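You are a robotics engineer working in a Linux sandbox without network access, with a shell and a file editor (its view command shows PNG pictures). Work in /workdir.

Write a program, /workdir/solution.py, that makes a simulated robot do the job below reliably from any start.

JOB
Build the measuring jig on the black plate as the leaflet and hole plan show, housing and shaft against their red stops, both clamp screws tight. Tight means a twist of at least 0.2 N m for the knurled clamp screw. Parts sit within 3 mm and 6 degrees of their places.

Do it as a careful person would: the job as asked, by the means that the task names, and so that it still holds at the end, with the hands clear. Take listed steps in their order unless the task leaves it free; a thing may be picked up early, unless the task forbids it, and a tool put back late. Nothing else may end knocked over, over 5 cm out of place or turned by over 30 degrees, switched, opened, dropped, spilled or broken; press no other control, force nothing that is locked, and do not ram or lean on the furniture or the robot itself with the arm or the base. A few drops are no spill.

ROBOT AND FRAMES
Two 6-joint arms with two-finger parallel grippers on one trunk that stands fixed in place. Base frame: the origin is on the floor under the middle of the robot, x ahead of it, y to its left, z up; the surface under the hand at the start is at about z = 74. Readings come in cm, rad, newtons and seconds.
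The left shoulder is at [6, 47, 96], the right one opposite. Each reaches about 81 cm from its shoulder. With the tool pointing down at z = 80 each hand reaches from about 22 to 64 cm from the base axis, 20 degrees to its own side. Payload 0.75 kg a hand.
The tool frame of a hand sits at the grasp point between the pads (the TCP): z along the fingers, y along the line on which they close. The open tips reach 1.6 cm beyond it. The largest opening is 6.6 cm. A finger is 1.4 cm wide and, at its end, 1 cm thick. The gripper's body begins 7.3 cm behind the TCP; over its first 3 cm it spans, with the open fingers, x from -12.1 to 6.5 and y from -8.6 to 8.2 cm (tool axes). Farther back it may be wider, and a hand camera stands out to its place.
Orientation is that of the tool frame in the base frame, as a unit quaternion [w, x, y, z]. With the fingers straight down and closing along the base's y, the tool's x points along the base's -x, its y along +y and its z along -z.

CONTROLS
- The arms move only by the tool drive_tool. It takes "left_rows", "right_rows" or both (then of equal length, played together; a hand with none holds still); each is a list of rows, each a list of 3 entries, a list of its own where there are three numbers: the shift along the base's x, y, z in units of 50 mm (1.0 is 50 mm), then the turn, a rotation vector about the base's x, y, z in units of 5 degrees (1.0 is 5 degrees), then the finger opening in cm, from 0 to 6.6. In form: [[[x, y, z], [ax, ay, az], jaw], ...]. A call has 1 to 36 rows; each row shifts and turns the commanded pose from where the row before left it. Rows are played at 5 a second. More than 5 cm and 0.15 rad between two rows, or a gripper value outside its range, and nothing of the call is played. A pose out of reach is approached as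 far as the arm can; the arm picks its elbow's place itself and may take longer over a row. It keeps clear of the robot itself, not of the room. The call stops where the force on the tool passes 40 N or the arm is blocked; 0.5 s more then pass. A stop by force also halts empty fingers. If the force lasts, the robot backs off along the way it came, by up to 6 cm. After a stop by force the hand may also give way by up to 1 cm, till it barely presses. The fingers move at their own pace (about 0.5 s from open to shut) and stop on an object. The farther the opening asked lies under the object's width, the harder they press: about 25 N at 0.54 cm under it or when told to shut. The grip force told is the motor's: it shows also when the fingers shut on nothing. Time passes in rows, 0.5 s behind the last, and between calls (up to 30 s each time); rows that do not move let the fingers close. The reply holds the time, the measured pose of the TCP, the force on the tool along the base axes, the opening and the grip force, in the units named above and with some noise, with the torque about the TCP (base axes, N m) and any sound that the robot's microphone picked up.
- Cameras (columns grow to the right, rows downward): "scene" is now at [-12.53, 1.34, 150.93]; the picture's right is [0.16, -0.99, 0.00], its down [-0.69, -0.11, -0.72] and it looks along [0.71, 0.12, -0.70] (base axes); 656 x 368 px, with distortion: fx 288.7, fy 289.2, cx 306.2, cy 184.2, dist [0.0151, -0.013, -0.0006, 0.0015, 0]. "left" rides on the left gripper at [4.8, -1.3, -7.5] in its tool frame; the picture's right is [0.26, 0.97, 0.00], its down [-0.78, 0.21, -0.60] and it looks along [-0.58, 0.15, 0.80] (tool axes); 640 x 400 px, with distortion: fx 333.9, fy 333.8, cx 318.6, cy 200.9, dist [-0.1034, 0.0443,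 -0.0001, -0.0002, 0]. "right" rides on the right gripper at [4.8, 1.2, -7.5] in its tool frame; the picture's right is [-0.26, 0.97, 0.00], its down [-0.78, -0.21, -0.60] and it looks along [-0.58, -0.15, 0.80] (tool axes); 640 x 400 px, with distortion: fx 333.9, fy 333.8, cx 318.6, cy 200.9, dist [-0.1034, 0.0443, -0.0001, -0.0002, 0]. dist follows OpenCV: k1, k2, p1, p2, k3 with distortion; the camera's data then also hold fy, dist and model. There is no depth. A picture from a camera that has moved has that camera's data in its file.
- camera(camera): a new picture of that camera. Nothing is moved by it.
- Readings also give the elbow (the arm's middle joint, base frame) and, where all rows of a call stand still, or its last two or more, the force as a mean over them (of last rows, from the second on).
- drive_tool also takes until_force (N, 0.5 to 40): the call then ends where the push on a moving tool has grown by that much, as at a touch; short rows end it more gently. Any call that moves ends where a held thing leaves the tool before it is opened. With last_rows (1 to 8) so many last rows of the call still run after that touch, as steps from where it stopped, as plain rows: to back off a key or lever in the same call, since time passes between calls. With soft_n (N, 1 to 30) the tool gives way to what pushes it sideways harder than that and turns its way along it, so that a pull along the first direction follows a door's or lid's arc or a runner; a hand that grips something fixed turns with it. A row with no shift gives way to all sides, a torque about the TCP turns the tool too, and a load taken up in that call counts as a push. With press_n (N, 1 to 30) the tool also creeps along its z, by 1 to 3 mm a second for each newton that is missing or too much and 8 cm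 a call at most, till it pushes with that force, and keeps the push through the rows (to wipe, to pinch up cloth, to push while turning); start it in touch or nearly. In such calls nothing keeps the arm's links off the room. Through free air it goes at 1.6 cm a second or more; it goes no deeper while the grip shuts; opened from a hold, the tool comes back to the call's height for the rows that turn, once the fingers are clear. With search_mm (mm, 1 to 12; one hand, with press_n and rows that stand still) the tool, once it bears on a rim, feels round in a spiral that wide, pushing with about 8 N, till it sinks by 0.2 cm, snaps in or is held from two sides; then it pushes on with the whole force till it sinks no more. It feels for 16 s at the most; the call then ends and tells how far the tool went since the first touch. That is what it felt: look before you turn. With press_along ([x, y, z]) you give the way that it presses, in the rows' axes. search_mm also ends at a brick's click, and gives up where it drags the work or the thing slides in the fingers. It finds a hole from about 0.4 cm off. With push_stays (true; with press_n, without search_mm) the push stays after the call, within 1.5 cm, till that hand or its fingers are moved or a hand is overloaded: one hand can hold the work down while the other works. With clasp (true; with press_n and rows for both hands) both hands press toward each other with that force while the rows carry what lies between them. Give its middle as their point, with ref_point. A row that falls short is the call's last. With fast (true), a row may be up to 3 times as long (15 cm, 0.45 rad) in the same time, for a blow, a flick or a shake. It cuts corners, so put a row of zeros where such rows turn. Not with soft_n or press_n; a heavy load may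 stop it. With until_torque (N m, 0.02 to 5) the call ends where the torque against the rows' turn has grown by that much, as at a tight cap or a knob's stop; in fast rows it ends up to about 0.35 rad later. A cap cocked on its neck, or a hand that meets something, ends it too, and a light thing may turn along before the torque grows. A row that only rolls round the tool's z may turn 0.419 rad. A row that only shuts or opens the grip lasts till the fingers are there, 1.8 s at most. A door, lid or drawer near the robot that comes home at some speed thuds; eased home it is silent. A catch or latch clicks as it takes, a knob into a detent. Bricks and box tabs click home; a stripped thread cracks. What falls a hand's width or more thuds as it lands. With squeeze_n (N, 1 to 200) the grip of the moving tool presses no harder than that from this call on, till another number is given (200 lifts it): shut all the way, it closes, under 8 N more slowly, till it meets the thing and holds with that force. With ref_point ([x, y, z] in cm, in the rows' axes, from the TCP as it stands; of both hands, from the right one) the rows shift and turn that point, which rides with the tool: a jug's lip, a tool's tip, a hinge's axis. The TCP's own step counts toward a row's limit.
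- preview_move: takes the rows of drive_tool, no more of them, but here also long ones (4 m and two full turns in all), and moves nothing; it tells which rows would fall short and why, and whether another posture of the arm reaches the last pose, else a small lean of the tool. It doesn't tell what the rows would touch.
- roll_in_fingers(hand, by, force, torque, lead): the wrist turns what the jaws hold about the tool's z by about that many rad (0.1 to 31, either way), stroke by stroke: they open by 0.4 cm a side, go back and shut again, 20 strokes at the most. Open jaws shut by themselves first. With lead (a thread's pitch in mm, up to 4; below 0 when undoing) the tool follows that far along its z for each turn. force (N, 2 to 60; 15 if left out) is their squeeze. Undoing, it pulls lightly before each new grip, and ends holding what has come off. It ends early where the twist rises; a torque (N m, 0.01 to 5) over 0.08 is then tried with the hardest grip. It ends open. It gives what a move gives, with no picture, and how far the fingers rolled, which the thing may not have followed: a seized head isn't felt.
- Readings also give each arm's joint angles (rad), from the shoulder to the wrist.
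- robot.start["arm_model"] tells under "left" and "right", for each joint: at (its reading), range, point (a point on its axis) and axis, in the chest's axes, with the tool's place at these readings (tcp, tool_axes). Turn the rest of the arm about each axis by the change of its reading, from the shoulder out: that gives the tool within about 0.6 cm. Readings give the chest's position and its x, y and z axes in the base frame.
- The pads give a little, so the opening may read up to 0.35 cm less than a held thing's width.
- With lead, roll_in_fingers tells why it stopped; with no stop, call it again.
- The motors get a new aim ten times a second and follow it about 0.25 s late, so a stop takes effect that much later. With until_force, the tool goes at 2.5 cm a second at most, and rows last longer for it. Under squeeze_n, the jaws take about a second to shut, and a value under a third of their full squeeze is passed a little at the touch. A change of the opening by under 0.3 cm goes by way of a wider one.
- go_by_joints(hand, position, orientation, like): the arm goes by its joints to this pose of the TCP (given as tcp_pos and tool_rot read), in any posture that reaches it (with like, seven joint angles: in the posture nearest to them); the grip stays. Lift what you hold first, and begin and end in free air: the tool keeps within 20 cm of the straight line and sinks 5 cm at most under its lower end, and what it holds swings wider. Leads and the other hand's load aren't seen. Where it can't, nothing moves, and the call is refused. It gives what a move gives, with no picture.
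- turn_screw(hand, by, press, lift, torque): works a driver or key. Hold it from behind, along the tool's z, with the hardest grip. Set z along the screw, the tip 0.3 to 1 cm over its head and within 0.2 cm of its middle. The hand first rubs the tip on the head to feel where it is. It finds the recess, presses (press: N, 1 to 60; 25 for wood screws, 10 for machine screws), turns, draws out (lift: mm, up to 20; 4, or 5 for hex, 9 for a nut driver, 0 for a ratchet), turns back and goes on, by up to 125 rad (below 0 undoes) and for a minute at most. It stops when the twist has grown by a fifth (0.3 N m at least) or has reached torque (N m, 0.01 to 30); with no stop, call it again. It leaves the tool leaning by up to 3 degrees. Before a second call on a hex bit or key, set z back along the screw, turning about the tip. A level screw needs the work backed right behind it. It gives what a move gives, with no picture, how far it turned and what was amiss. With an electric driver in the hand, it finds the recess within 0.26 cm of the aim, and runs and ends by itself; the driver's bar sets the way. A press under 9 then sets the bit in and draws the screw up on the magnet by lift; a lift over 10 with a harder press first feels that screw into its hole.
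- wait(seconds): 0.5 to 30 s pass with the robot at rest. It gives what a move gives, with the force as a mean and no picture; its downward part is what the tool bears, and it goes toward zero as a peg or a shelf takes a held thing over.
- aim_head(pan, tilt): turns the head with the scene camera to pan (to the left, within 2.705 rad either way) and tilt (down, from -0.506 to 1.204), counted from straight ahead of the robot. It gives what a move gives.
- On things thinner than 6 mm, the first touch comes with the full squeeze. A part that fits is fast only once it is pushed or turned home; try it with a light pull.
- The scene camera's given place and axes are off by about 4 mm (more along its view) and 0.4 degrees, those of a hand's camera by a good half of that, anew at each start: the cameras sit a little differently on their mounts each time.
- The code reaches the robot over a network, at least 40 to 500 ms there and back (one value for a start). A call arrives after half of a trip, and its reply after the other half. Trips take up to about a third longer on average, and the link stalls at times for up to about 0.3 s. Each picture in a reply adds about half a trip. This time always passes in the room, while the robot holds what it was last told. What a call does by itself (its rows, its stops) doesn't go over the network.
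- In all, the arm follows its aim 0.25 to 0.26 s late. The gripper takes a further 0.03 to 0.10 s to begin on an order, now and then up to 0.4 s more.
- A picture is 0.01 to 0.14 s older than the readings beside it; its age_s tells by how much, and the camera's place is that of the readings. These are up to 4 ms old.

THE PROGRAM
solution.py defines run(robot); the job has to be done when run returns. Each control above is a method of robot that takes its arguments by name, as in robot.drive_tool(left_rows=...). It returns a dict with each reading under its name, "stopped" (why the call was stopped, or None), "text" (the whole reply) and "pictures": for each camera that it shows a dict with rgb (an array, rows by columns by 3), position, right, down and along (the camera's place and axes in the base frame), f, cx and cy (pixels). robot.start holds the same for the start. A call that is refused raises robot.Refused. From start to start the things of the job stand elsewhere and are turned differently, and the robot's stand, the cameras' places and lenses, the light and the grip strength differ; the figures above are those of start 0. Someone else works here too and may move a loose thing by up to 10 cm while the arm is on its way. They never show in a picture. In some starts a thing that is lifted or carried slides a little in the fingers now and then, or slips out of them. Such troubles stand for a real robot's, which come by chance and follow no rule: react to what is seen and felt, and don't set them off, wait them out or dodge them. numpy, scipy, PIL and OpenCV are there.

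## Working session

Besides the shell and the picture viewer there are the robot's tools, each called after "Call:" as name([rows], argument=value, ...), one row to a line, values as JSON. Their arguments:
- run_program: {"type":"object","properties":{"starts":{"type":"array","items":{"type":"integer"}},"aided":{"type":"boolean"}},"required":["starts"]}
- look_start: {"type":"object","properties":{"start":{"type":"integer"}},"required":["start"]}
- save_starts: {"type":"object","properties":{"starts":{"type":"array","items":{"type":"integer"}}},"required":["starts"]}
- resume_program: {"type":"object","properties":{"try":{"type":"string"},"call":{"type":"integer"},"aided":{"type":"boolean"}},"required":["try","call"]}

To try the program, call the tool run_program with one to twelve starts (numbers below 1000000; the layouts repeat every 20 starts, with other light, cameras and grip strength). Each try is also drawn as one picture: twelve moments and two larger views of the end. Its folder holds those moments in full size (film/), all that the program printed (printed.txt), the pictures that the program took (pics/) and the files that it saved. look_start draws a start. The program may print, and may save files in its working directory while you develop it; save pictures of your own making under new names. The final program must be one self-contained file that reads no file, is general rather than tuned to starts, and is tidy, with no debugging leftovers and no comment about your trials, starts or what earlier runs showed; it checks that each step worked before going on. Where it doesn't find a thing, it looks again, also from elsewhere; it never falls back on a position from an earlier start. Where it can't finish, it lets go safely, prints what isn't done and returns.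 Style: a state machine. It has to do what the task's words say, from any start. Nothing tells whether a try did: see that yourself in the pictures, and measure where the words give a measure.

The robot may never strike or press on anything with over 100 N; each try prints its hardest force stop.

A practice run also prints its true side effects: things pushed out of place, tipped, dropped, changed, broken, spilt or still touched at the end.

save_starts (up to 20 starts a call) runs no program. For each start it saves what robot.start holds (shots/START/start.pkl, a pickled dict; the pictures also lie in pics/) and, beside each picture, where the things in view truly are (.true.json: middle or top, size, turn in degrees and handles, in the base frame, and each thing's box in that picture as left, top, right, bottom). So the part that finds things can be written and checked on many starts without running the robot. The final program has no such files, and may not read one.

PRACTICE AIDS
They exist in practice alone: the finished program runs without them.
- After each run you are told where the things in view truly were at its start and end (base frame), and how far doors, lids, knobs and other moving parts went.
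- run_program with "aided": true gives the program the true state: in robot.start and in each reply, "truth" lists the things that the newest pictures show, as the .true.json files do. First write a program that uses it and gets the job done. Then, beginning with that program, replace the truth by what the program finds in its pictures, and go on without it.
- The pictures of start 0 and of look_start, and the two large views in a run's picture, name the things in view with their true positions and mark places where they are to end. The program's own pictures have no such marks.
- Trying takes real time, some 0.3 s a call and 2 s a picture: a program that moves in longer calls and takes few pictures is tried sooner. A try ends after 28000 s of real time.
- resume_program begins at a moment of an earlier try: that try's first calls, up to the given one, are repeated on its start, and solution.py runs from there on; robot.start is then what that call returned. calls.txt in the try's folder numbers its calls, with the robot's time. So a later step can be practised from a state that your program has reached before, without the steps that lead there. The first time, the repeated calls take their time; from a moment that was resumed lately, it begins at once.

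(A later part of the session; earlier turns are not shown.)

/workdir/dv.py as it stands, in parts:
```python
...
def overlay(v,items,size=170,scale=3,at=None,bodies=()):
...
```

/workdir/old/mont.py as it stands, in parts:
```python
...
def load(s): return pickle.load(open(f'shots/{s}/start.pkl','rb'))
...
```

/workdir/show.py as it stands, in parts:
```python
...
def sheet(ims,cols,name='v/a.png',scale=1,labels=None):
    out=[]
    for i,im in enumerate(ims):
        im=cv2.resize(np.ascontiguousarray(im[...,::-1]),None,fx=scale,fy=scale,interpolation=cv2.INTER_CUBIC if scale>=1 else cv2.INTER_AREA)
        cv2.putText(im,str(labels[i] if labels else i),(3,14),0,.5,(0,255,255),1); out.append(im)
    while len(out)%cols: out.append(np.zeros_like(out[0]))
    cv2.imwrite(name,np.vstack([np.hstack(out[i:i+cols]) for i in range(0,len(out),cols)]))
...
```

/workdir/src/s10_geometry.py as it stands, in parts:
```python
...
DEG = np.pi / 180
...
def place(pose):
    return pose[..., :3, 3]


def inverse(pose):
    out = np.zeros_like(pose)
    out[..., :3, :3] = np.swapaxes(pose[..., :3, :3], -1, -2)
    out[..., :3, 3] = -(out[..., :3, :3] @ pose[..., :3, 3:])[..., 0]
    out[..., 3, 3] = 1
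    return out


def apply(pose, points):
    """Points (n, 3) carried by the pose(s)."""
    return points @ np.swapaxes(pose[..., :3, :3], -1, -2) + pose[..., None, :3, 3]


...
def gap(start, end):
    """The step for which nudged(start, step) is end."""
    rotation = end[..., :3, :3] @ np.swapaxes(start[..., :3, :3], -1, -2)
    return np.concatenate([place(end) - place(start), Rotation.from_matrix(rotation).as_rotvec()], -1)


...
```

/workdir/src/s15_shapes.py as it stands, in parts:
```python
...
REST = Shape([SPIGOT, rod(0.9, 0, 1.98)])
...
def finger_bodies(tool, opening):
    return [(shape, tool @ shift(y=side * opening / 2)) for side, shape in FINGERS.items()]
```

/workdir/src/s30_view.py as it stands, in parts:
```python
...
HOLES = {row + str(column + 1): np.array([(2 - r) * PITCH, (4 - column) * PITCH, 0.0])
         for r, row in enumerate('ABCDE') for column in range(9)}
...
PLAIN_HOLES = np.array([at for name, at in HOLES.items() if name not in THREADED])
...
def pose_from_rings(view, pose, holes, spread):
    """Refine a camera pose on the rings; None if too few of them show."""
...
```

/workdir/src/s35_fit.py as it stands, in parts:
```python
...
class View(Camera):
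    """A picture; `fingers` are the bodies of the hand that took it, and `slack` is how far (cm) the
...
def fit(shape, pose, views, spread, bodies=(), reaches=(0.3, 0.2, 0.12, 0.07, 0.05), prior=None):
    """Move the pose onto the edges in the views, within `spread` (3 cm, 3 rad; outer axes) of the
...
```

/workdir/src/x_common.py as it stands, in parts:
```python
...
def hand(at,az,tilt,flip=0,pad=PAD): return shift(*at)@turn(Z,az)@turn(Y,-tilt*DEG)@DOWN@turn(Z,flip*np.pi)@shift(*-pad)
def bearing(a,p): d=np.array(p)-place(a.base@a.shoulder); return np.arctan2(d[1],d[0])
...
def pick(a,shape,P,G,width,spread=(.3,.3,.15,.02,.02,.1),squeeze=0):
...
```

```bash
cd /workdir && cat src/s30_view.py src/s35_fit.py src/dev_log.py src/x_common.py src/x78.py dv.py build.sh
```

```text
# ---------------------------------------------------------------------------------------------
# Pictures, and the plate's ringed holes as the measure for all cameras
# ---------------------------------------------------------------------------------------------

PITCH = 3.0
HOLES = {row + str(column + 1): np.array([(2 - r) * PITCH, (4 - column) * PITCH, 0.0])
         for r, row in enumerate('ABCDE') for column in range(9)}
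THREADED = ('B6', 'D4')
PLAIN_HOLES = np.array([at for name, at in HOLES.items() if name not in THREADED])
RING_STEP = 0.04


def sample(image, pixels):
    """The image's values at these (..., 2) sub-pixel places."""
    flat = pixels.reshape(-1, 2).astype(np.float32)
    padded = np.pad(flat, ((0, -len(flat) % 512 + 512), (0, 0))).reshape(-1, 512, 2)
    values = cv2.remap(image, padded, None, cv2.INTER_LINEAR, borderMode=cv2.BORDER_REPLICATE)
    return values.reshape((-1,) + image.shape[2:])[:len(flat)].reshape(pixels.shape[:-1] + image.shape[2:])


def peak_offset(before, at, after):
    """Where the parabola through three samples peaks, counted from the middle one."""
    return np.clip((before - after) / np.minimum(2 * (before - 2 * at + after), -1e-9), -0.5, 0.5)


class Camera:
    """A lens at a pose in the world."""

    def __init__(self, picture, pose):
        self.pose = pose
        self.size = np.array(picture['rgb'].shape[1::-1])
        self.focal = np.array([picture['f'], picture.get('fy', picture['f'])])
        self.centre = np.array([picture['cx'], picture['cy']])
        self.distortion = np.array(picture.get('dist', np.zeros(5)))

    def pixels(self, points, pose=None):
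        pose = self.pose if pose is None else pose
        local = (points - place(pose)) @ pose[:3, :3]
        flat = local[..., :2] / np.maximum(local[..., 2:], 1e-3)
        k1, k2, p1, p2, k3 = self.distortion
        square = np.minimum((flat * flat).sum(-1, keepdims=True), 2.5)
        scale = 1 + square * (k1 + square * (k2 + square * k3)) + 2 * np.clip(flat, -2, 2) @ [[p2], [p1]]
        return np.clip((flat * scale + square * [p2, p1]) * self.focal + self.centre, -5000, 5000)

    def inside(self, pixels, margin=2):
        return ((pixels >= margin) & (pixels <= self.size - 1 - margin)).all(-1)

    def rays(self, pixels):
        matrix = np.array([[self.focal[0], 0, self.centre[0]], [0, self.focal[1], self.centre[1]], [0, 0, 1]])
        flat = cv2.undistortPoints(np.array(pixels, float).reshape(-1, 1, 2), matrix, self.distortion)[:, 0]
        return unit(np.c_[flat, np.ones(len(flat))]) @ self.pose[:3, :3].T

    def on_level(self, pixels, height):
        """Where the rays through these pixels come down to this height."""
        rays = self.rays(pixels)
        return place(self.pose) + rays * ((height - self.pose[Z, 3]) / np.minimum(rays[:, Z], -1e-3))[:, None]


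def ring_template():
    radius = length(grid(*[np.arange(-18, 19) * RING_STEP] * 2)).reshape(37, 37)
    return cv2.GaussianBlur(np.select([radius < 0.48, radius < 0.64], [0, 1], 0.25).astype(np.float32), (0, 0), 1.3)


RING = ring_template()


def find_rings(view, pose, holes, reach):
    """The holes whose rings show within `reach` of where they should, and their pixels."""
    half = 18 + int(reach / RING_STEP)
    patch = grid(*[np.arange(-half, half + 1) * RING_STEP] * 2, [0]).reshape(2 * half + 1, 2 * half + 1, 3)
    holes = holes[view.inside(view.pixels(holes, pose), 8) & (unit(place(pose) - holes)[:, Z] > 0.15)]
    found, spots = [], []
    for hole in holes:
        match = cv2.matchTemplate(sample(view.grey, view.pixels(hole + patch, pose)), RING, cv2.TM_CCOEFF_NORMED)
        i, j = np.unravel_index(match.argmax(), match.shape)
        if match[i, j] > 0.7 and 0 < min(i, j) and max(i, j) < len(match) - 1:
            offset = [i + peak_offset(*match[i - 1:i + 2, j]), j + peak_offset(*match[i, j - 1:j + 2])]
            found.append(hole)
            spots.append(hole + np.r_[(np.array(offset) - (half - 18)) * RING_STEP, 0])
    return np.reshape(found, (-1, 3)), view.pixels(np.reshape(spots, (-1, 3)), pose)


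def resect(view, pose, points, pixels, spread):
    """The camera pose that shows the points at these pixels, within `spread` (cm, rad) of the
    given one. Also returns the root of the information that the points give, and their misses."""
    def misses(step):
        return (view.pixels(points, nudged(pose, step)) - pixels).ravel() / 0.25

    fit = least_squares(lambda step: np.r_[misses(step), step / np.repeat(spread, 3)], np.zeros(6),
                        loss='soft_l1', x_scale=[1] * 3 + [0.05] * 3, max_nfev=40)
    return nudged(pose, fit.x), fit.jac[:-6], length(misses(fit.x).reshape(-1, 2)) * 0.25


def guess_from_lattice(view):
    """A first camera pose for an arm that is not calibrated yet: lock on to the lattice of rings,
    then count off the holes by the plate's ends and its two brass rings."""
    step = 2 * RING_STEP
    xs, ys = np.arange(-13, 13, step), np.arange(-19, 19, step)
    pixels = view.pixels(grid(xs, ys, [0])).reshape(len(xs), len(ys), 2)
    match = cv2.matchTemplate(sample(view.grey, pixels), RING[::2, ::2], cv2.TM_CCOEFF_NORMED)
    match *= view.inside(pixels[9:-9, 9:-9], 8)
    i, j = np.nonzero((match > 0.68) & (match == cv2.dilate(match, np.ones((15, 15)))))
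    spots = pixels[i + 9, j + 9]
    if len(spots) < 10:
        return None
    pose, seen = view.pose, view.on_level(spots, 0)
    seed = seen[(np.abs(length(seen[:, None] - seen) - PITCH) < 0.5).sum(1).argmax()]
    node = np.round(seed / PITCH) * PITCH
    pose = shift(*(node - seed)) @ pose
    for radius in (5, 7.5, 11, 30):
        view.pose, given = pose, view.pose
        seen, view.pose = view.on_level(spots, 0), given
        nodes = np.round(seen / PITCH) * PITCH
        near = (length(seen - nodes) < 0.8) & (length(nodes - node) < radius)
        pose = resect(view, pose, nodes[near], spots[near], (2.0, 0.1))[0]
    circle = 0.62 * np.c_[np.cos(np.arange(12) * 30 * DEG), np.sin(np.arange(12) * 30 * DEG), np.zeros(12)]
    choices = []
    for move in grid(np.arange(-2, 3), np.arange(-2, 3), [0]) * PITCH:
        on_plate = (np.abs(nodes[near] + move) < [7, 13, 1]).all(1)
        rings = np.array([HOLES[name] for name in THREADED])[:, None] + circle - move
        colour = np.median(sample(view.rgb, view.pixels(rings, pose)), 1).astype(float)
        brass = ((colour[:, 0] > 1.35 * colour[:, 2] + 10) & (colour[:, 1] > 1.2 * colour[:, 2])).sum()
        choices.append((3 * brass - 2 * (~on_plate).sum(), brass, tuple(move)))
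    choices.sort(reverse=True)
    if choices[0][1] == 0 or choices[0][0] < choices[1][0] + 2:
        return None
    return shift(*choices[0][2]) @ pose


def pose_from_rings(view, pose, holes, spread):
    """Refine a camera pose on the rings; None if too few of them show."""
    for reach in (0.55, 0.16):
        points, pixels = find_rings(view, pose, holes, reach)
        if len(points) < 4:
            return None
        pose, root, misses = resect(view, pose, points, pixels, spread)
    return (pose, root, len(points)) if np.median(misses) < 0.5 else None


class Calibration:
    """Fits the arms' errors and the robot's place in the world to all sightings of the plate."""

    def __init__(self, arms, base):
        self.arms, self.first_base, self.sightings = arms, base, []
        self.values = np.zeros(4 + len(arms) * len(ERROR_SPREAD))
        self.spread = np.r_[1.0, 1.0, 0.4, 0.02, np.tile(ERROR_SPREAD, len(arms))]
        self.install()

    def unpack(self, values):
        return shift(*values[:3]) @ turn(Z, values[3]) @ self.first_base, values[4:].reshape(len(self.arms), -1)

    def install(self):
        base, errors = self.unpack(self.values)
        for arm, own in zip(self.arms, errors):
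            arm.base, arm.errors, arm.trim = base, own, np.zeros(6)

    def count(self, arm):
        return sum(sighting[0] is arm for sighting in self.sightings)

    def add(self, arm, pose, root):
        covariance = np.linalg.inv(root.T @ root + 1e-3 * np.eye(6)) + np.diag([0.03 ** 2] * 3 + [0.001 ** 2] * 3)
        self.sightings.append((arm, arm.joints, arm.load, pose, np.linalg.cholesky(np.linalg.inv(covariance)).T))
        groups = [[np.array(column) for column in list(zip(*[s for s in self.sightings if s[0] is one]))[1:]]
                  for one in self.arms]

        def misses(scaled):
            base, errors = self.unpack(scaled * self.spread)
            out = [scaled]
            for one, own, group in zip(self.arms, errors, groups):
                if group:
                    joints, loads, poses, weights = group
                    model = one.foot(base, own) @ forward(joints + one.bending(joints, own, loads)) @ one.lens(own)
                    out.append((weights @ gap(poses, model)[..., None]).ravel())
            return np.concatenate(out)

        self.values = least_squares(misses, self.values / self.spread, loss='soft_l1', f_scale=2.5,
                                    max_nfev=12).x * self.spread
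        self.install()


# ---------------------------------------------------------------------------------------------
# Fitting shapes to the edges in pictures
# ---------------------------------------------------------------------------------------------

def ramp(values, low, high):
    return np.clip((values - low) / (high - low), 0, 1)


def hidden(bodies, eye, points, grow=0.05):
    """Which points have one of the (shape, pose) bodies between them and the eye."""
    covered = np.zeros(len(points), bool)
    for shape, pose in bodies:
        local = apply(inverse(pose), np.vstack([eye, points]))
        sight = local[1:] - local[0]
        nearest = np.clip(sight @ (shape.centre - local[0]) / (sight * sight).sum(1), 0, 1)
        near = length(local[0] + nearest[:, None] * sight - shape.centre) < shape.radius + grow
        if near.any():
            covered[near] |= shape.entry(local[0], sight[near], grow) < 1 - (3 * grow + 0.1) / length(sight[near])
    return covered


class View(Camera):
    """A picture; `fingers` are the bodies of the hand that took it, and `slack` is how far (cm) the
    picture may be out of line with others."""

    def __init__(self, picture, pose, fingers=(), slack=0.04):
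        super().__init__(picture, pose)
        self.rgb, self.fingers, self.slack = picture['rgb'], list(fingers), slack
        self.grey = cv2.cvtColor(self.rgb, cv2.COLOR_RGB2GRAY).astype(np.float32)
        self.smooth = cv2.GaussianBlur(self.rgb.astype(np.float32), (0, 0), 0.7)

    def shows(self, points, bodies=(), margin=3):
        seen = self.inside(self.pixels(points), margin)
        seen[seen] = ~(hidden(self.fingers, place(self.pose), points[seen], 0.1)
                       | hidden(bodies, place(self.pose), points[seen]))
        return seen

    def contrast(self, profiles):
        """Strength of the steps along colour profiles; a change of hue counts more than one of shade."""
        mean = profiles.mean(-2, keepdims=True) + 12
        steps = (profiles[..., 2:, :] - profiles[..., :-2, :]) / length(mean)[..., None]
        shade = (steps * unit(mean)).sum(-1)
        return np.sqrt(shade ** 2 + 6 * np.maximum((steps * steps).sum(-1) - shade ** 2, 0))


class Edges:
    """The edge points of a posed shape that one view shows."""

    def __init__(self, view, shape, pose, bodies):
        index, across, outline = shape.edges(apply(inverse(pose), place(view.pose)[None])[0])
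        seen = view.shows(apply(pose, shape.points[index]), bodies)
        index, self.view, self.outline = index[seen], view, outline[seen]
        self.points, self.across = shape.points[index], across[seen]
        sight = unit(apply(pose, self.points) - place(view.pose))
        self.lengths = shape.lengths[index] * length(np.cross(shape.tangents[index] @ pose[:3, :3].T, sight))
        self.weights = self.lengths * np.where(self.outline, 1.0, 0.5)
        self.offset = np.zeros(3)

    def search(self, pose, reach):
        """For each point: where it is, the way across, how far that way (cm) the likeliest edge
        lies, that edge's strength from 0 to 1, and the size of a pixel."""
        points, across = apply(pose, self.points) + self.offset, self.across @ pose[:3, :3].T
        pixels = self.view.pixels(points)
        way = (self.view.pixels(points + 0.01 * across) - pixels) / 0.01
        pixel = 1 / np.maximum(length(way), 1e-3)
        way *= pixel[:, None]
        spread = max(reach / np.median(pixel), 1.3)
        steps = np.arange(-int(2 * spread) - 2, int(2 * spread) + 3)
        line = pixels[:, None] + steps[:, None] * way[:, None]
        sideways = way[:, None, ::-1] * [1.5, -1.5]
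        profiles = sample(self.view.smooth, np.array([line - sideways, line, line + sideways]))
        strength = self.view.contrast(profiles.mean(0))
        middle = strength[:, 1:-1]
        peaks = (middle >= strength[:, :-2]) & (middle > strength[:, 2:])
        merit = peaks * middle / (middle + 0.15) * np.exp(-0.5 * (steps[2:-2] / spread) ** 2)
        best, rows = merit.argmax(1), np.arange(len(points))
        found = steps[best + 2] + peak_offset(*(strength[rows, best + k] for k in range(3)))
        return points, across, found * pixel, ramp(middle[rows, best], 0.03, 0.14) * peaks[rows, best], pixel


def fit(shape, pose, views, spread, bodies=(), reaches=(0.3, 0.2, 0.12, 0.07, 0.05), prior=None):
    """Move the pose onto the edges in the views, within `spread` (3 cm, 3 rad; outer axes) of the
    prior. Returns the pose, the share of its edges that are there, and their total length."""
    middle = shift(*shape.centre)
    prior = (pose if prior is None else prior) @ middle
    offsets = np.zeros((len(views), 3))
    for stage, reach in enumerate(reaches):
        if stage % 2 == 0:
            sets = [Edges(view, shape, pose, bodies) for view in views]
        rates, misses, weights, sizes = [], [], [], []
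        for k, edges in enumerate(sets):
            if len(edges.points):
                edges.offset = offsets[k]
                points, across, found, strength, pixel = edges.search(pose, reach)
                rate = np.zeros((len(points), 6 + offsets.size))
                rate[:, :6] = np.c_[across, np.cross(points - place(pose @ middle), across)]
                rate[:, 6 + 3 * k:9 + 3 * k] = across
                rates.append(rate), misses.append(found), sizes.append(np.hypot(0.02, 0.45 * pixel))
                weights.append(np.c_[edges.weights, strength])
        if not rates:
            return pose, 0.0, 0.0
        rates, misses, (weights, strength), sizes = np.vstack(rates), np.hstack(misses), np.vstack(weights).T, np.hstack(sizes)
        stiffness = 1 / np.r_[spread, np.repeat([view.slack for view in views], 3)] ** 2
        pull = np.r_[gap(pose @ middle, prior), -offsets.ravel()]
        step = np.zeros(len(pull))
        for scale in (1.0, 0.6, 0.4, 0.4):
            outlying = ((misses - rates @ step) / np.maximum(scale * reach, 1.3 * sizes)) ** 2
            trust = weights * strength / sizes ** 2 / (1 + outlying) ** 2
            step = np.linalg.solve(rates.T * trust @ rates + np.diag(stiffness), rates.T @ (trust * misses) + stiffness * pull)
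        pose = nudged(pose @ middle, step[:6]) @ inverse(middle)
        offsets += step[6:].reshape(-1, 3)
    support = strength * np.exp(-0.5 * ((misses - rates @ step) / (2 * sizes)) ** 2)
    return pose, (weights @ support) / weights.sum(), weights.sum()


# ---- development only ----
import pickle, time, os
class Logged:
    def __init__(s, robot):
        s.r = robot; s.start = robot.start; s.Refused = robot.Refused; s.log = [('start', {}, robot.start)]; s.t0 = time.time()
    def __getattr__(s, name):
        f = getattr(s.r, name)
        def call(**kw):
            try: out = f(**kw)
            except s.Refused as e:
                s.log.append((name, kw, e.args)); raise
            s.log.append((name, kw, out)); return out
        return call
    def note(s, *a): s.log.append(('note', a, None))
    def save(s): pickle.dump(s.log, open('log.pkl', 'wb'))
np.set_printoptions(precision=2,suppress=True,linewidth=200)
def run(robot):
    robot = Logged(robot)
    try: exp(robot)
    finally: robot.save()
DOWN=turn(Y,np.pi); PAD=np.array([.2,0,1.0])
def hand(at,az,tilt,flip=0,pad=PAD): return shift(*at)@turn(Z,az)@turn(Y,-tilt*DEG)@DOWN@turn(Z,flip*np.pi)@shift(*-pad)
def bearing(a,p): d=np.array(p)-place(a.base@a.shoulder); return np.arctan2(d[1],d[0])
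def okj(q): return (q>=JOINT_LOW).all() and (q<=JOINT_HIGH).all()
def go(a,T):
    q=a.joints_for(T); assert okj(q),q
    st=gap(a.tool(),T); n=int(max(length(st[:3])/3.2,length(st[3:])/.12,np.abs(q-a.joints).max()/.15))+2
    ok=a.follow(np.linspace(a.joints,q,n+1)[1:]); assert ok,a.reply['text']
def look(a,tag=''):
    p=a.robot.camera(camera=a.side)['pictures'][a.side]
    a.joints=backward(inverse(a.shoulder)@camera_pose(p)@inverse(a.mount))
    v=View(p,a.tool()@a.lens(),finger_bodies(a.tool(),a.opening)); v.tool=a.tool(); v.opening=a.opening; v.pic=p
    a.robot.note('look',tag,a.side,v.pose,v.tool,a.opening); return v
def retrim(a,v):
    o=pose_from_rings(v,v.pose,PLAIN_HOLES,(.12,.004))
    if o:
        ft=inverse(a.foot(a.base,a.errors)); d=gap(a.tool(),o[0]@inverse(a.lens())); a.trim=a.trim+backward(ft@o[0]@inverse(a.lens()))-backward(ft@a.tool()); return o[2],d[:3]
def in_hand(a,v,shape,H,spread=(.1,.05,.1,.01,.04,.01)):
    w=View(v.pic,a.lens(),finger_bodies(np.eye(4),v.opening),.005); H2,sc,ln=fit(shape,H,[w],spread); a.robot.note('inhand',H2)
    return H2,'%s %.2f %.1f'%(gap(H,H2)*[10,10,10,57,57,57],sc,ln)
def setup(robot,sides=('left','right')):
    tr=robot.start['truth']; pin=[t for t in tr if 'stop' in t['name']][0]['centre']; c=np.array([pin[0]+8.4,pin[1]-30,76])
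    A={s:Arm(robot,s) for s in('left','right')}; cal=Calibration(list(A.values()),shift(*-c)); cal.spread[:4]=[.3,.3,.1,.002]
    def park(a): go(a,hand(np.array([30,42 if a.side=='left' else -42,94])-c,0,0))
    for a in A.values(): a.find_aim(); park(a)
    for s in sides:
        a=A[s]; sg=1 if s=='left' else -1
        for d,h,az,tilt,flip in [(11,13,0,0,0),(8,10,60,-15,0),(8,10,-60,-15,0),(16,7,0,35,0),(0,9,0,35,1),(6,7,0,10,0),(10,10,90*sg,0,0)]:
            b=bearing(a,[0,0,0]); T=hand([-d*np.cos(b),-d*np.sin(b),h],b+az*DEG,tilt,flip)
            if flip: T=T@turn(Z,.5*sg)
            for k in range(20):
                if a.joints_for(T)[2]<.5: T=shift(-np.cos(b),-np.sin(b),0)@T
            if not okj(a.joints_for(T)): print('skip',a.joints_for(T)); continue
            go(a,T); a.set_jaw(6.6,1); v=look(a,'cal'); g=guess_from_lattice(v) if cal.count(a)<3 else v.pose
            o=None if g is None else pose_from_rings(v,g,PLAIN_HOLES,(1,.05))
            if o: print(s[0],o[2],'%.2f'%length(gap(v.pose,o[0])[:3]),end='; '); cal.add(a,o[0],o[1])
        print(a.errors[6:9]); park(a)
    return A,c,park
def truth(r,name,c,at):
    T=[t for t in r.get('truth',[]) if name in t['name']]
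    if T: t=min(T,key=lambda t:length(np.array(t['centre'])-c-at)); return np.array(t['centre'])-c,t['yaw'],t['tilt'],t['size']
def pick(a,shape,P,G,width,spread=(.3,.3,.15,.02,.02,.1),squeeze=0):
    V=[]
    T=P@G; go(a,shift(z=6)@T@shift(z=-3)); a.set_jaw(min(6.6,width+2.4))
    for off in (shift(z=2)@P@G@shift(z=-3.5),P@G@shift(z=-2.2)):
        a.slide(off,1.2); V.append(look(a,'pre')); P2,sc,ln=fit(shape,P,V,spread,reaches=(.5,.3,.2,.12,.07,.05)); print(' fit',gap(P,P2)*[10,10,10,57,57,57],'%.2f'%sc,end=''); a.robot.note('fit',P2)
    a.slide(P2@G); n=len(a.robot.log); m=a.settle(P2@G,across=.08); print(' settle',len(a.robot.log)-n,m*[10,10,10,57,57,57])
    V.append(look(a,'at')); P3,sc,ln=fit(shape,P2,V,spread,prior=P); H=inverse(a.tool())@P3
    a.set_jaw(squeeze,5); print(' grip',a.opening,a.reply[a.side+'_grip_force'],place(H),end=' ')
    a.slide(shift(z=2.5)@a.tool()); H2,txt=in_hand(a,look(a,'held'),shape,H); print(txt,a.opening); return H2
def exp7(robot):
    A,c,park=setup(robot,('left',)); a=A['left']
    p=truth(robot.start,'rest',c,np.array([-12,13,0]))[0]; P=shift(p[0],p[1],-.8)
    H=pick(a,REST,P,hand([0,0,1.4],bearing(a,p),35),1.8)
    hole=HOLES['B3']; az=bearing(a,hole)-bearing(a,p); G=shift(*hole)@turn(Z,az)@inverse(H); tip=H@shift(z=-1.2)
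    a.slide(shift(z=4)@a.tool(),1.5); go(a,shift(z=4)@G); b=bearing(a,hole)
    def hover(off):
        nonlocal H,G,tip
        a.slide(shift(z=1.8)@G); v=look(a,'hover'); tr=retrim(a,v); H,txt=in_hand(a,v,REST,H,(.03,.03,.03,.005,.02,.005)); G=shift(*hole)@turn(Z,az)@inverse(H); tip=H@shift(z=-1.2)
        O=turn(Z,b)@shift(*off)@turn(Z,-b); a.slide(O@shift(z=1.45)@G); n=len(robot.log); m=a.settle(O@shift(z=1.45)@G,tip,height=.12)
        print(off,tr,txt,'| settle',len(robot.log)-n,m[:3]*10,end=' '); return O
    def state(): return ((place(a.tool()@tip)-hole)@turn(Z,b)[:3,:3]*10).round(1),a.reply['left_ft_force']
    for off in [(0,0),(.1,0),(-.1,0),(0,.1),(0,-.1),(.2,0),(-.2,0),(0,.2),(0,-.2),(.3,0),(0,.3)]:
        O=hover(off); a.follow(a.line(O@shift(z=.7)@G,.2),learn=False); s=state(); a.follow(a.line(O@shift(z=.2)@G,.2),learn=False); print('->',s[0],*state())
        a.slide(shift(z=1.0)@a.tool())
    for off in [(.3,0),(0,.3)]:
        O=hover(off); t=a.reply['clock']; a.play([a.aim]*3,press_n=5,search_mm=5,press_along=[0,0,-1]); print('search',*state(),a.reply['clock']-t,[(k,v) for k,v in a.reply.items() if k not in robot.start and 'joints allow' not in k],a.reply['stopped']); a.lose_aim()
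        a.slide(shift(z=2.5)@a.tool()); a.find_aim()
    O=hover((0,0)); a.follow(a.line(shift(z=.2)@G,.2),learn=False); print(state()); a.set_jaw(3.2,4); a.slide(a.tool()@shift(z=-4),1); look(a,'end')
    print(truth(robot.log[-2][2],'rest',c,hole))
    a.slide(shift(z=6)@a.tool(),2); park(a)
def exp8(robot):
    A,c,park=setup(robot,('right',)); a=A['right']
    for at in ([5,-22,-1],[-5,-22,-1],[15,-25,-1]):
        b=bearing(a,at); go(a,hand(np.array(at)+[-6*np.cos(b),-6*np.sin(b),10],b,0)); look(a,'screw')
        print([(np.array(t['centre'])-c,t) for t in robot.log[-2][2]['truth'] if 'screw' in t['name']])
    park(a)
def exp(robot): (exp7 if robot.start['left_tcp_pos'][0]==44.54 else exp8)(robot)
import pickle,time,sys,glob
for f in sorted(glob.glob('/workdir/src/s[0-9]*.py')): exec(compile(open(f).read(),f,'exec'))
from show import sheet,plot
np.set_printoptions(precision=2,suppress=True,linewidth=200)
def overlay(v,items,size=170,scale=3,at=None,bodies=()):
    at=apply(items[0][1],items[0][0].centre[None]) if at is None else np.array([at],float); c=np.clip(v.pixels(at)[0],0,v.size).round()
    M=np.array([[scale,0,size*scale/2-c[0]*scale],[0,scale,size*scale/2-c[1]*scale]],float)
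    im=cv2.warpAffine(v.rgb,M,(int(size*scale),int(size*scale)),flags=cv2.INTER_CUBIC)
    for shape,pose in items:
        e=Edges(v,shape,pose,bodies)
        for p,o in zip(v.pixels(apply(pose,e.points)),e.outline):
            u=M@np.r_[p,1]; cv2.circle(im,(int(u[0]*16),int(u[1]*16)),14,(255,0,255) if o else (255,255,0),-1,cv2.LINE_AA,4)
    return im[::-1,::-1]
def rect(v,z,xr,yr,ppc=30,step=1):
    xs=np.arange(xr[1],xr[0],-1/ppc); ys=np.arange(yr[1],yr[0],-1/ppc)
    px=v.pixels(grid(xs,ys,[z])).reshape(len(xs),len(ys),2); im=sample(v.rgb,px)*v.inside(px)[...,None]; im=np.ascontiguousarray(im,np.uint8)
    for a in np.arange(np.ceil(xr[0]),xr[1],step):
        for b in np.arange(np.ceil(yr[0]),yr[1],step):
            cv2.drawMarker(im,(int((yr[1]-b)*ppc),int((xr[1]-a)*ppc)),(255,0,0) if a%5==0 and b%5==0 else (255,0,255),cv2.MARKER_CROSS,7 if a%5==0 and b%5==0 else 3)
    for a in np.arange(np.ceil(xr[0]/5)*5,xr[1],5): cv2.putText(im,'%d'%a,(0,int((xr[1]-a)*ppc)+4),0,.45,(255,255,0))
    for b in np.arange(np.ceil(yr[0]/5)*5,yr[1],5): cv2.putText(im,'%d'%b,(int((yr[1]-b)*ppc)-8,len(xs)-4),0,.45,(255,255,0))
    return im
#!/bin/bash
# usage: build.sh [extra files in src without .py]
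cd /workdir/src; cat s[0-9]*.py $(for f in "$@"; do echo $f.py; done) > ../solution.py
```

View /workdir/start0/pics/000_scene.png

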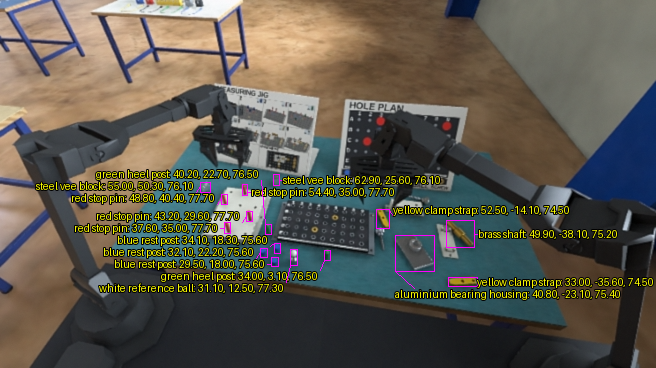

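```bash
cd /workdir && python3 - <<'E'
import re
s=open('src/x7.py').read()
print(s[:400])
s=s.replace("H=pick(a,REST,P,hand([0,0,1.4],bearing(a,p),35),1.8)","H=pick(a,REST,P,hand([0,0,1.4],bearing(a,p),8),1.8)")
open('src/x7.py','w').write(s)
E
tail -3 src/x7.py; cat shots/0/pics/*scene*.true.json | head -c 900; ls shots/0 shots/0/pics
```

```text
def exp(robot):
    A,c,park=setup(robot,('left',)); a=A['left']
    p=truth(robot.start,'rest',c,np.array([-12,13,0]))[0]; P=shift(p[0],p[1],-.8)
    H=pick(a,REST,P,hand([0,0,1.4],bearing(a,p),35),1.8)
    hole=HOLES['B3']; az=bearing(a,hole)-bearing(a,p); G=shift(*hole)@turn(Z,az)@inverse(H); tip=H@shift(z=-1.2)
    a.slide(shift(z=4)@a.tool(),1.5); go(a,shift(z=4)@G); b=bearing(a,hole)
    def
    O=hover((0,0)); a.follow(a.line(shift(z=.2)@G,.2),learn=False); print(state()); a.set_jaw(3.2,4); a.slide(a.tool()@shift(z=-4),1); look(a,'end')
    print(truth(robot.log[-2][2],'rest',c,hole))
    a.slide(shift(z=6)@a.tool(),2); park(a)
{"time_s": 0.0, "things": [{"name": "blue rest post", "centre": [29.5, 18.0, 75.6], "size": [1.8, 1.8, 3.2], "yaw": -150.0, "tilt": 0, "foot_top_z": [74.0, 77.2], "box": [271, 257, 278, 266]}, {"name": "blue rest post", "centre": [34.1, 18.3, 75.6], "size": [1.8, 1.8, 3.2], "yaw": 170.0, "tilt": 0, "foot_top_z": [74.0, 77.2], "box": [274, 243, 280, 253]}, {"name": "blue rest post", "centre": [32.1, 22.2, 75.6], "size": [1.8, 1.8, 3.2], "yaw": 133.0, "tilt": 0, "foot_top_z": [74.0, 77.2], "box": [260, 248, 267, 257]}, {"name": "red stop pin", "centre": [37.6, 35.0, 77.7], "size": [1.2, 1.2, 5.6], "yaw": -90.0, "tilt": 0, "foot_top_z": [74.9, 80.5], "box": [224, 222, 230, 233]}, {"name": "red stop pin", "centre": [43.2, 29.6, 77.7], "size": [1.2, 1.2, 5.6], "yaw": -82.0, "tilt": 0, "foot_top_z": [74.9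, 80.5], "box": [246, 211, 252, 221]}, {"name": "red stop pin", "centre": [48.8, 40.4, 77.shots/0:
pics
start.pkl

shots/0/pics:
000_left.json
000_left.png
000_left.true.json
000_right.json
000_right.png
000_right.true.json
000_scene.json
000_scene.png
000_scene.true.json
```

```bash
cd /workdir && ./build.sh dev_log x_common x7
```

```text
(no output)
```

Call:
run_program(starts=[0], aided=true)

```text
start 0: the program ran to its end; ended at 258 s after 167 calls; force stops 0; side effects: none; picture: runs/008_start0/film.png
truly, at the start (base frame, cm): blue rest post middle [29.5, 18.0, 75.6], turned -150.0 degrees; blue rest post middle [34.1, 18.3, 75.6], turned 170.0 degrees; blue rest post middle [32.1, 22.2, 75.6], turned 133.0 degrees; red stop pin middle [37.6, 35.0, 77.7], turned -90.0 degrees; red stop pin middle [43.2, 29.6, 77.7], turned -82.0 degrees; red stop pin middle [48.8, 40.4, 77.7], turned -74.0 degrees; red stop pin middle [54.4, 35.0, 77.7], turned -66.0 degrees; green heel post middle [34.0, 3.1, 76.5], turned -118.0 degrees; green heel post middle [40.2, 22.7, 76.5], turned 110.0 degrees; steel vee block middle [55.0, 50.3, 76.1], turned 138.0 degrees; steel vee block middle [62.9, 25.6, 76.1], turned -178.0 degrees; white reference ball middle [31.1, 12.5, 77.3], turned -119.0 degrees; aluminium bearing housing middle [40.8, -23.1, 75.4], turned -153.0 degrees; brass shaft middle [49.9, -38.1, 75.2], turned -57.0 degrees; yellow clamp strap middle [33.0, -35.6, 74.5], turned -77.0 degrees; yellow clamp strap middle [52.5, -14.1, 74.5], turned 19.0 degrees
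truly, at the end (base frame, cm): blue rest post middle [29.5, 18.0, 75.6], turned -150.0 degrees; blue rest post middle [50.9, 9.1, 76.9], turned -133.0 degrees; blue rest post middle [32.1, 22.2, 75.6], turned 133.0 degrees; red stop pin middle [37.6, 35.0, 77.7], turned -90.0 degrees; red stop pin middle [43.2, 29.6, 77.7], turned -82.0 degrees; red stop pin middle [48.8, 40.4, 77.7], turned -74.0 degrees; red stop pin middle [54.4, 35.0, 77.7], turned -66.0 degrees; green heel post middle [34.0, 3.1, 76.5], turned -118.0 degrees; green heel post middle [40.2, 22.7, 76.5], turned 110.0 degrees; steel vee block middle [55.0, 50.3, 76.1], turned 138.0 degrees; steel vee block middle [62.9, 25.6, 76.1], turned -178.0 degrees; white reference ball middle [31.1, 12.5, 77.3], turned -119.0 degrees; aluminium bearing housing middle [40.8, -23.1, 75.4], turned -153.0 degrees; brass shaft middle [49.9, -38.1, 75.2], turned -57.0 degrees; yellow clamp strap middle [33.0, -35.6, 74.5], turned -77.0 degrees; yellow clamp strap middle [52.5, -14.1, 74.5], turned 19.0 degrees
9  0.  ] 0.87 8.1 | settle 1 [-0.29 -0.03  0.42] -> [ 0.3  0.5 -5.2] [  0.    0.8 -10.3] [-0.9, 0.1, 1.8]
(0, -0.1) (12, array([ 0.01, -0.02, -0.  ])) [ 0.01 -0.01  0.02 -0.01  0.24  0.  ] 0.89 8.1 | settle 1 [-0.02  0.07  0.18] -> [ 2.8 -0.7 -2.3] [ 4.7 -0.6 -2.5] [1.1, -1.0, 11.5]
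(0.2, 0) (14, array([ 0.01,  0.01, -0.01])) [ 0.06  0.05  0.05 -0.    0.19  0.  ] 0.90 8.1 | settle 0 [-0.29  0.07 -0.68] -> [ 4.   0.1 -2.6] [ 5.5  0.4 -2.5] [-4.8, 3.1, 10.2]
(-0.2, 0) (14, array([-0.03, -0.  ,  0.04])) [-0.   -0.03  0.01 -0.02  0.21  0.  ] 0.88 8.2 | settle 3 [ 0.13  0.43 -0.18] -> [-1.1  0.6 -3.1] [-0.1  0.4 -7.9] [3.3, -3.0, 2.6]
(0, 0.2) (14, array([ 0.03, -0.02, -0.02])) [-0.01  0.01  0.02 -0.01  0.08  0.  ] 0.86 8.2 | settle 3 [-0.3   0.33  1.04] -> [ 1.6  2.7 -2.4] [ 4.   2.3 -2.7] [1.0, -1.0, 14.9]
(0, -0.2) (14, array([-0.01,  0.01, -0.01])) [ 0.1   0.09 -0.   -0.01  0.38  0.  ] 0.88 8.2 | settle 6 [-1.18  0.79 -1.38] -> [ 0.5 -1.1 -3.4] [ 1.7 -0.1 -4.7] [-1.9, 2.1, 11.2]
(0.3, 0) (14, array([-0.01, -0.01,  0.01])) [ 0.1   0.   -0.02 -0.01  0.72  0.  ] 0.89 8.2 | settle 5 [-0.28  0.02 -1.12] -> [ 2.1  0.4 -4. ] [ 3.2  0.3 -4. ] [-10.8, 10.5, 12.1]
(0, 0.3) (12, array([0.03, 0.03, 0.01])) [ 0.06 -0.06 -0.   -0.02  0.01  0.01] 0.68 8.3 | settle 1 [-0.34 -0.36 -0.49] -> [ 1.5  3.7 -2.6] [ 2.9  3.2 -3. ] [-0.5, -0.1, 11.7]
(0.3, 0) (14, array([-0.02, -0.02,  0.01])) [ 0.05 -0.01 -0.01  0.    0.04 -0.  ] 0.67 8.3 | settle 2 [-0.36  0.13  0.81] search [  3.1   0.6 -13.9] [-4.7, 3.0, -0.9] 5.599999999999994 [('left_mean force', [-0.92, 1.05, 7.28]), ('right_mean force', [0.21, 0.05, -0.02]), ('the left tool went since the first touch', [-0.03, 0.08, -1.05]), ('stopped in row 3 (left hand)', 'it sank and bears again, or is held from two sides; the commanded pose is now the measured one')] stopped in row 3 (left hand): it sank and bears again, or is held from two sides; the commanded pose is now the measured one
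(0, 0.3) (13, array([ 0.  , -0.01, -0.  ])) [ 0.04 -0.09  0.   -0.02  0.23  0.01] 0.62 8.3 | settle 1 [-0.06 -0.42  0.83] search [ 6.7 12.5 -2.5] [-7.8, 9.2, 7.0] 12.699999999999989 [('left_mean force', [-0.22, 0.07, 7.63]), ('right_mean force', [0.01, 0.01, 0.01]), ('the left tool went since the first touch', [0.98, 0.36, 0.0])] None
(0, 0) (13, array([ 0.  ,  0.  , -0.02])) [ 0.06 -0.01  0.01 -0.01  0.15  0.  ] 0.63 8.2 | settle 2 [-0.13 -0.31  0.74] (array([ 0.6,  0.8, -3.3]), [-3.1, 3.4, 9.5])
(array([4.9, 4.1, 0.9]), -133.0, 91, [1.8, 1.8, 3.2])
```

```bash
cd /workdir && head -12 runs/008_start0/printed.txt; ls runs/008_start0 runs/008_start0/pics | head -50
```

```text
l 35 0.74; l 26 0.25; l 31 0.05; skip [-0.83  0.4   2.1   0.04 -0.01 -0.05]
l 35 0.11; l 31 0.05; l 17 0.03; [ 0.12 -0.09 -0.17]
 fit [ 0.22 -0.5  -0.86 -0.13 -0.31  0.48] 0.95 fit [ 0.44 -0.64 -1.2  -0.09 -0.33  0.18] 0.95 settle 3 [-0.02 -0.21  0.95  0.23  0.1  -0.14]
 grip 1.66 24.1 [0.44 0.   2.28] [-0.25  0.21  0.18 -0.03  1.58  0.01] 0.85 7.8 1.66
(0, 0) (12, array([ 0.02, -0.  ,  0.01])) [ 0.05  0.03  0.01 -0.02  0.42  0.  ] 0.87 7.9 | settle 3 [0.39 0.28 0.77] -> [ 0.6  1.6 -3. ] [  0.    0.5 -10. ] [-4.2, 5.1, 2.8]
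(0.1, 0) (15, array([-0.01, -0.03, -0.02])) [ 0.06  0.05  0.04 -0.02  0.2   0.  ] 0.88 7.9 | settle 6 [-0.08  0.26  0.44] -> [ 1.2  0.  -3.9] [ 0.5  0.6 -9.3] [0.9, -1.3, 3.3]
(-0.1, 0) (14, array([ 0.01, -0.  ,  0.03])) [ 0.09  0.06  0.03 -0.02  0.42  0.  ] 0.90 8.1 | settle 6 [ 0.22 -1.28  0.84] -> [-0.1  0.5 -3.2] [ 0.7  0.1 -7.6] [1.2, 0.3, 2.8]
(0, 0.1) (14, array([-0.01,  0.02, -0.03])) [ 0.06 -0.    0.02 -0.01  0.49  0.  ] 0.87 8.1 | settle 1 [-0.29 -0.03  0.42] -> [ 0.3  0.5 -5.2] [  0.    0.8 -10.3] [-0.9, 0.1, 1.8]
(0, -0.1) (12, array([ 0.01, -0.02, -0.  ])) [ 0.01 -0.01  0.02 -0.01  0.24  0.  ] 0.89 8.1 | settle 1 [-0.02  0.07  0.18] -> [ 2.8 -0.7 -2.3] [ 4.7 -0.6 -2.5] [1.1, -1.0, 11.5]
(0.2, 0) (14, array([ 0.01,  0.01, -0.01])) [ 0.06  0.05  0.05 -0.    0.19  0.  ] 0.90 8.1 | settle 0 [-0.29  0.07 -0.68] -> [ 4.   0.1 -2.6] [ 5.5  0.4 -2.5] [-4.8, 3.1, 10.2]
(-0.2, 0) (14, array([-0.03, -0.  ,  0.04])) [-0.   -0.03  0.01 -0.02  0.21  0.  ] 0.88 8.2 | settle 3 [ 0.13  0.43 -0.18] -> [-1.1  0.6 -3.1] [-0.1  0.4 -7.9] [3.3, -3.0, 2.6]
(0, 0.2) (14, array([ 0.03, -0.02, -0.02])) [-0.01  0.01  0.02 -0.01  0.08  0.  ] 0.86 8.2 | settle 3 [-0.3   0.33  1.04] -> [ 1.6  2.7 -2.4] [ 4.   2.3 -2.7] [1.0, -1.0, 14.9]
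runs/008_start0:
calls.txt
film
film.png
log.pkl
pics
printed.txt
solution.py

runs/008_start0/pics:
000_left.json
000_left.png
000_right.json
000_right.png
000_scene.json
000_scene.png
008_left.json
008_left.png
012_left.json
012_left.png
016_left.json
016_left.png
021_left.json
021_left.png
025_left.json
025_left.png
029_left.json
029_left.png
036_left.json
036_left.png
038_left.json
038_left.png
044_left.json
044_left.png
048_left.json
048_left.png
053_left.json
053_left.png
063_left.json
063_left.png
078_left.json
078_left.png
092_left.json
092_left.png
100_left.json
100_left.png
108_left.json
108_left.png
115_left.json
115_left.png
```

```bash
cd /workdir && cat > t.py <<'E'
from dv import *
L=pickle.load(open('runs/008_start0/log.pkl','rb'))
ims=[]
last=None
for i,(n,kw,r) in enumerate(L):
    if n=='camera': last=r
    if n=='note' and kw[0]=='look': lk=kw
    if n=='note' and kw[0]=='inhand':
        p=last['pictures']['left']; lens=inverse(lk[4])@lk[3]
        w=View(p,lens,finger_bodies(np.eye(4),lk[5]),.005)
        H2,sc,ln=fit(REST,kw[1],[w],(.2,.05,.2,.02,.2,.02),reaches=(.4,.3,.2,.12,.07,.05))
        print(i,place(kw[1]),gap(kw[1],H2)*[10,10,10,57,57,57],'%.2f'%sc, [ (t['centre'],t['tilt']) for t in last.get('truth',[]) if 'rest' in t['name']])
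        ims.append(overlay(w,[(REST,kw[1])],size=130,scale=2.5))
sheet([ims[k] for k in (0,1,5,9,11,12,13,14)],4,'v/a.png')
E
grep -n "def sheet" -A8 show.py; python3 t.py
```

```text
2:def sheet(ims,cols,name='v/a.png',scale=1,labels=None):
3-    out=[]
4-    for i,im in enumerate(ims):
5-        im=cv2.resize(np.ascontiguousarray(im[...,::-1]),None,fx=scale,fy=scale,interpolation=cv2.INTER_CUBIC if scale>=1 else cv2.INTER_AREA)
6-        cv2.putText(im,str(labels[i] if labels else i),(3,14),0,.5,(0,255,255),1); out.append(im)
7-    while len(out)%cols: out.append(np.zeros_like(out[0]))
8-    cv2.imwrite(name,np.vstack([np.hstack(out[i:i+cols]) for i in range(0,len(out),cols)]))
9-def plot(series,w=700,h=150,title='',cols=None,yr=None):
10-    im=np.full((h,w,3),255,np.uint8); allv=np.concatenate([np.asarray(s[1],float) for s in series]); allx=np.concatenate([np.asarray(s[0],float) for s in series])
51 [0.41 0.02 2.3 ] [-0.22  0.1   0.74  0.16  1.14 -0.02] 0.88 [([29.5, 18.0, 75.6], 0), ([34.1, 18.2, 78.2], 0), ([32.1, 22.2, 75.6], 0)]
57 [0.42 0.02 2.3 ] [ 0.02  0.08  0.27 -0.14  0.96  0.04] 0.89 [([29.5, 18.0, 75.6], 0), ([48.8, 11.2, 78.0], 1), ([32.1, 22.2, 75.6], 0)]
68 [0.42 0.03 2.3 ] [-0.11  0.16  0.5  -0.15  0.87  0.05] 0.89 [([29.5, 18.0, 75.6], 0), ([49.1, 10.8, 78.8], 2), ([32.1, 22.2, 75.6], 0)]
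82 [0.43 0.04 2.31] [ 0.01  0.06  0.33 -0.01  1.18  0.01] 0.92 [([29.5, 18.0, 75.6], 0), ([48.9, 10.9, 78.6], 1), ([32.1, 22.2, 75.6], 0)]
96 [0.44 0.03 2.31] [-0.06  0.03  0.32  0.06  0.75 -0.01] 0.88 [([29.5, 18.0, 75.6], 0), ([48.9, 11.0, 78.5], 2), ([32.1, 22.2, 75.6], 0)]
105 [0.44 0.03 2.31] [-0.13  0.05  0.35 -0.03  0.41  0.01] 0.88 [([29.5, 18.0, 75.6], 0), ([48.8, 11.1, 78.4], 2), ([32.1, 22.2, 75.6], 0)]
114 [0.44 0.04 2.32] [-0.14  0.06  0.44  0.08  0.64 -0.  ] 0.91 [([29.5, 18.0, 75.6], 0), ([49.0, 10.9, 78.5], 2), ([32.1, 22.2, 75.6], 0)]
122 [0.44 0.04 2.32] [-0.07  0.02  0.18 -0.18  0.23  0.04] 0.88 [([29.5, 18.0, 75.6], 0), ([49.0, 11.0, 78.6], 2), ([32.1, 22.2, 75.6], 0)]
133 [0.44 0.04 2.32] [-0.14  0.04  0.32  0.04  0.29 -0.  ] 0.87 [([29.5, 18.0, 75.6], 0), ([48.9, 11.1, 78.3], 3), ([32.1, 22.2, 75.6], 0)]
144 [0.45 0.05 2.32] [ 0.17  0.03  0.09 -0.01  1.63  0.02] 0.91 [([29.5, 18.0, 75.6], 0), ([48.8, 11.0, 78.5], 1), ([32.1, 22.2, 75.6], 0)]
158 [0.46 0.05 2.32] [ 0.28  0.01 -0.15 -0.13  1.44  0.05] 0.92 [([29.5, 18.0, 75.6], 0), ([48.8, 10.9, 78.5], 1), ([32.1, 22.2, 75.6], 0)]
171 [0.47 0.04 2.32] [ 1.18  0.06 -0.6   0.01  5.18  0.03] 0.87 [([29.5, 18.0, 75.6], 0), ([48.7, 11.2, 78.3], 3), ([32.1, 22.2, 75.6], 0)]
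180 [0.47 0.04 2.32] [ 1.27  0.05 -0.68  0.11  5.89 -0.01] 0.88 [([29.5, 18.0, 75.6], 0), ([48.8, 11.1, 78.5], 3), ([32.1, 22.2, 75.6], 0)]
190 [0.48 0.03 2.32] [ 1.77  0.15 -0.95 -0.06  7.5   0.05] 0.86 [([29.5, 18.0, 75.6], 0), ([49.1, 10.9, 78.6], 4), ([32.1, 22.2, 75.6], 0)]
199 [0.48 0.03 2.32] [ 1.39  0.1  -1.26 -0.2   2.71  0.09] 0.80 [([29.5, 18.0, 75.6], 0), ([49.0, 10.9, 79.3], 4), ([32.1, 22.2, 75.6], 0)]
```

```bash
cd /workdir && cat > t.py <<'E'
from dv import *
L=pickle.load(open('runs/008_start0/log.pkl','rb'))
c=np.array([46,5,76])
for i,(n,kw,r) in enumerate(L):
    if n=='camera': last=r
    if n=='note' and kw[0]=='look': lk=kw
    if n=='note' and kw[0]=='inhand':
        p=last['pictures']['left']; lens=inverse(lk[4])@lk[3]
        w=View(p,lens,finger_bodies(np.eye(4),lk[5]),.005)
        H2,sc,ln=fit(REST,kw[1],[w],(.2,.05,.2,.02,.2,.02),reaches=(.4,.3,.2,.12,.07,.05))
        o=pose_from_rings(w,lk[3],PLAIN_HOLES,(.12,.004))
        if not o: continue
        t=[t for t in last['truth'] if 'rest' in t['name']][1]
        P=o[0]@inverse(lens)@H2
        print(i,apply(P,np.array([[0,0,.4]]))[0]-(t['centre']-c),'tilt %.1f'%(np.arccos(P[2,2])/DEG),t['tilt'],t['foot_top_z'], 'tip',apply(P,np.array([[0,0,-1.2]]))[0]-HOLES['B3'])
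E
python3 t.py; grep -n "" runs/008_start0/calls.txt | sed -n '50,64p' | cut -c1-260
```

```text
51 [ 0.21 -0.12 -0.26] tilt 1.9 0 [76.6, 79.8] tip [-14.72   7.12   0.34]
57 [ 0.14 -0.04 -0.16] tilt 1.6 1 [76.4, 79.7] tip [-0.09  0.19  0.24]
68 [ 0.17 -0.07 -0.27] tilt 0.7 2 [77.1, 80.4] tip [ 0.25 -0.26  0.93]
82 [ 0.18 -0.09 -0.23] tilt 1.4 1 [77.0, 80.2] tip [ 0.05 -0.16  0.78]
96 [ 0.16 -0.06 -0.23] tilt 1.1 2 [76.8, 80.1] tip [ 0.04 -0.04  0.67]
105 [ 0.12 -0.11 -0.25] tilt 0.7 2 [76.7, 80.0] tip [-0.09  0.01  0.55]
114 [ 0.13 -0.05 -0.2 ] tilt 0.5 2 [76.9, 80.2] tip [ 0.11 -0.14  0.7 ]
122 [ 0.15 -0.07 -0.19] tilt 0.4 2 [77.0, 80.3] tip [ 0.15 -0.06  0.81]
133 [ 0.19 -0.08 -0.2 ] tilt 0.3 3 [76.7, 80.0] tip [0.09 0.03 0.5 ]
144 [ 0.2  -0.1  -0.19] tilt 1.7 1 [76.9, 80.2] tip [-0.04 -0.06  0.71]
158 [ 0.2  -0.09 -0.2 ] tilt 2.0 1 [76.9, 80.1] tip [-0.04 -0.15  0.7 ]
171 [ 0.21 -0.09 -0.23] tilt 5.4 3 [76.6, 80.0] tip [-0.2   0.21  0.48]
180 [ 0.13 -0.08 -0.27] tilt 6.0 3 [76.8, 80.1] tip [-0.2   0.12  0.64]
190 [ 0.14 -0.07 -0.2 ] tilt 7.0 4 [76.9, 80.3] tip [ 0.09 -0.04  0.82]
199 [ 0.2  -0.06 -0.22] tilt 2.1 4 [77.6, 80.9] tip [ 0.16 -0.12  1.48]
50:50 91.9 s drive_tool
51:51 92.1 s camera
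52:52 93.8 s drive_tool
53:53 94.9 s drive_tool
54:54 96.0 s drive_tool
55:55 97.0 s drive_tool
56:56 98.1 s drive_tool
57:57 99.2 s drive_tool
58:58 100.2 s drive_tool
59:59 102.2 s drive_tool
60:60 104.0 s drive_tool
61:61 105.5 s drive_tool
62:62 107.0 s drive_tool
63:63 107.2 s camera
64:64 108.9 s drive_tool
```

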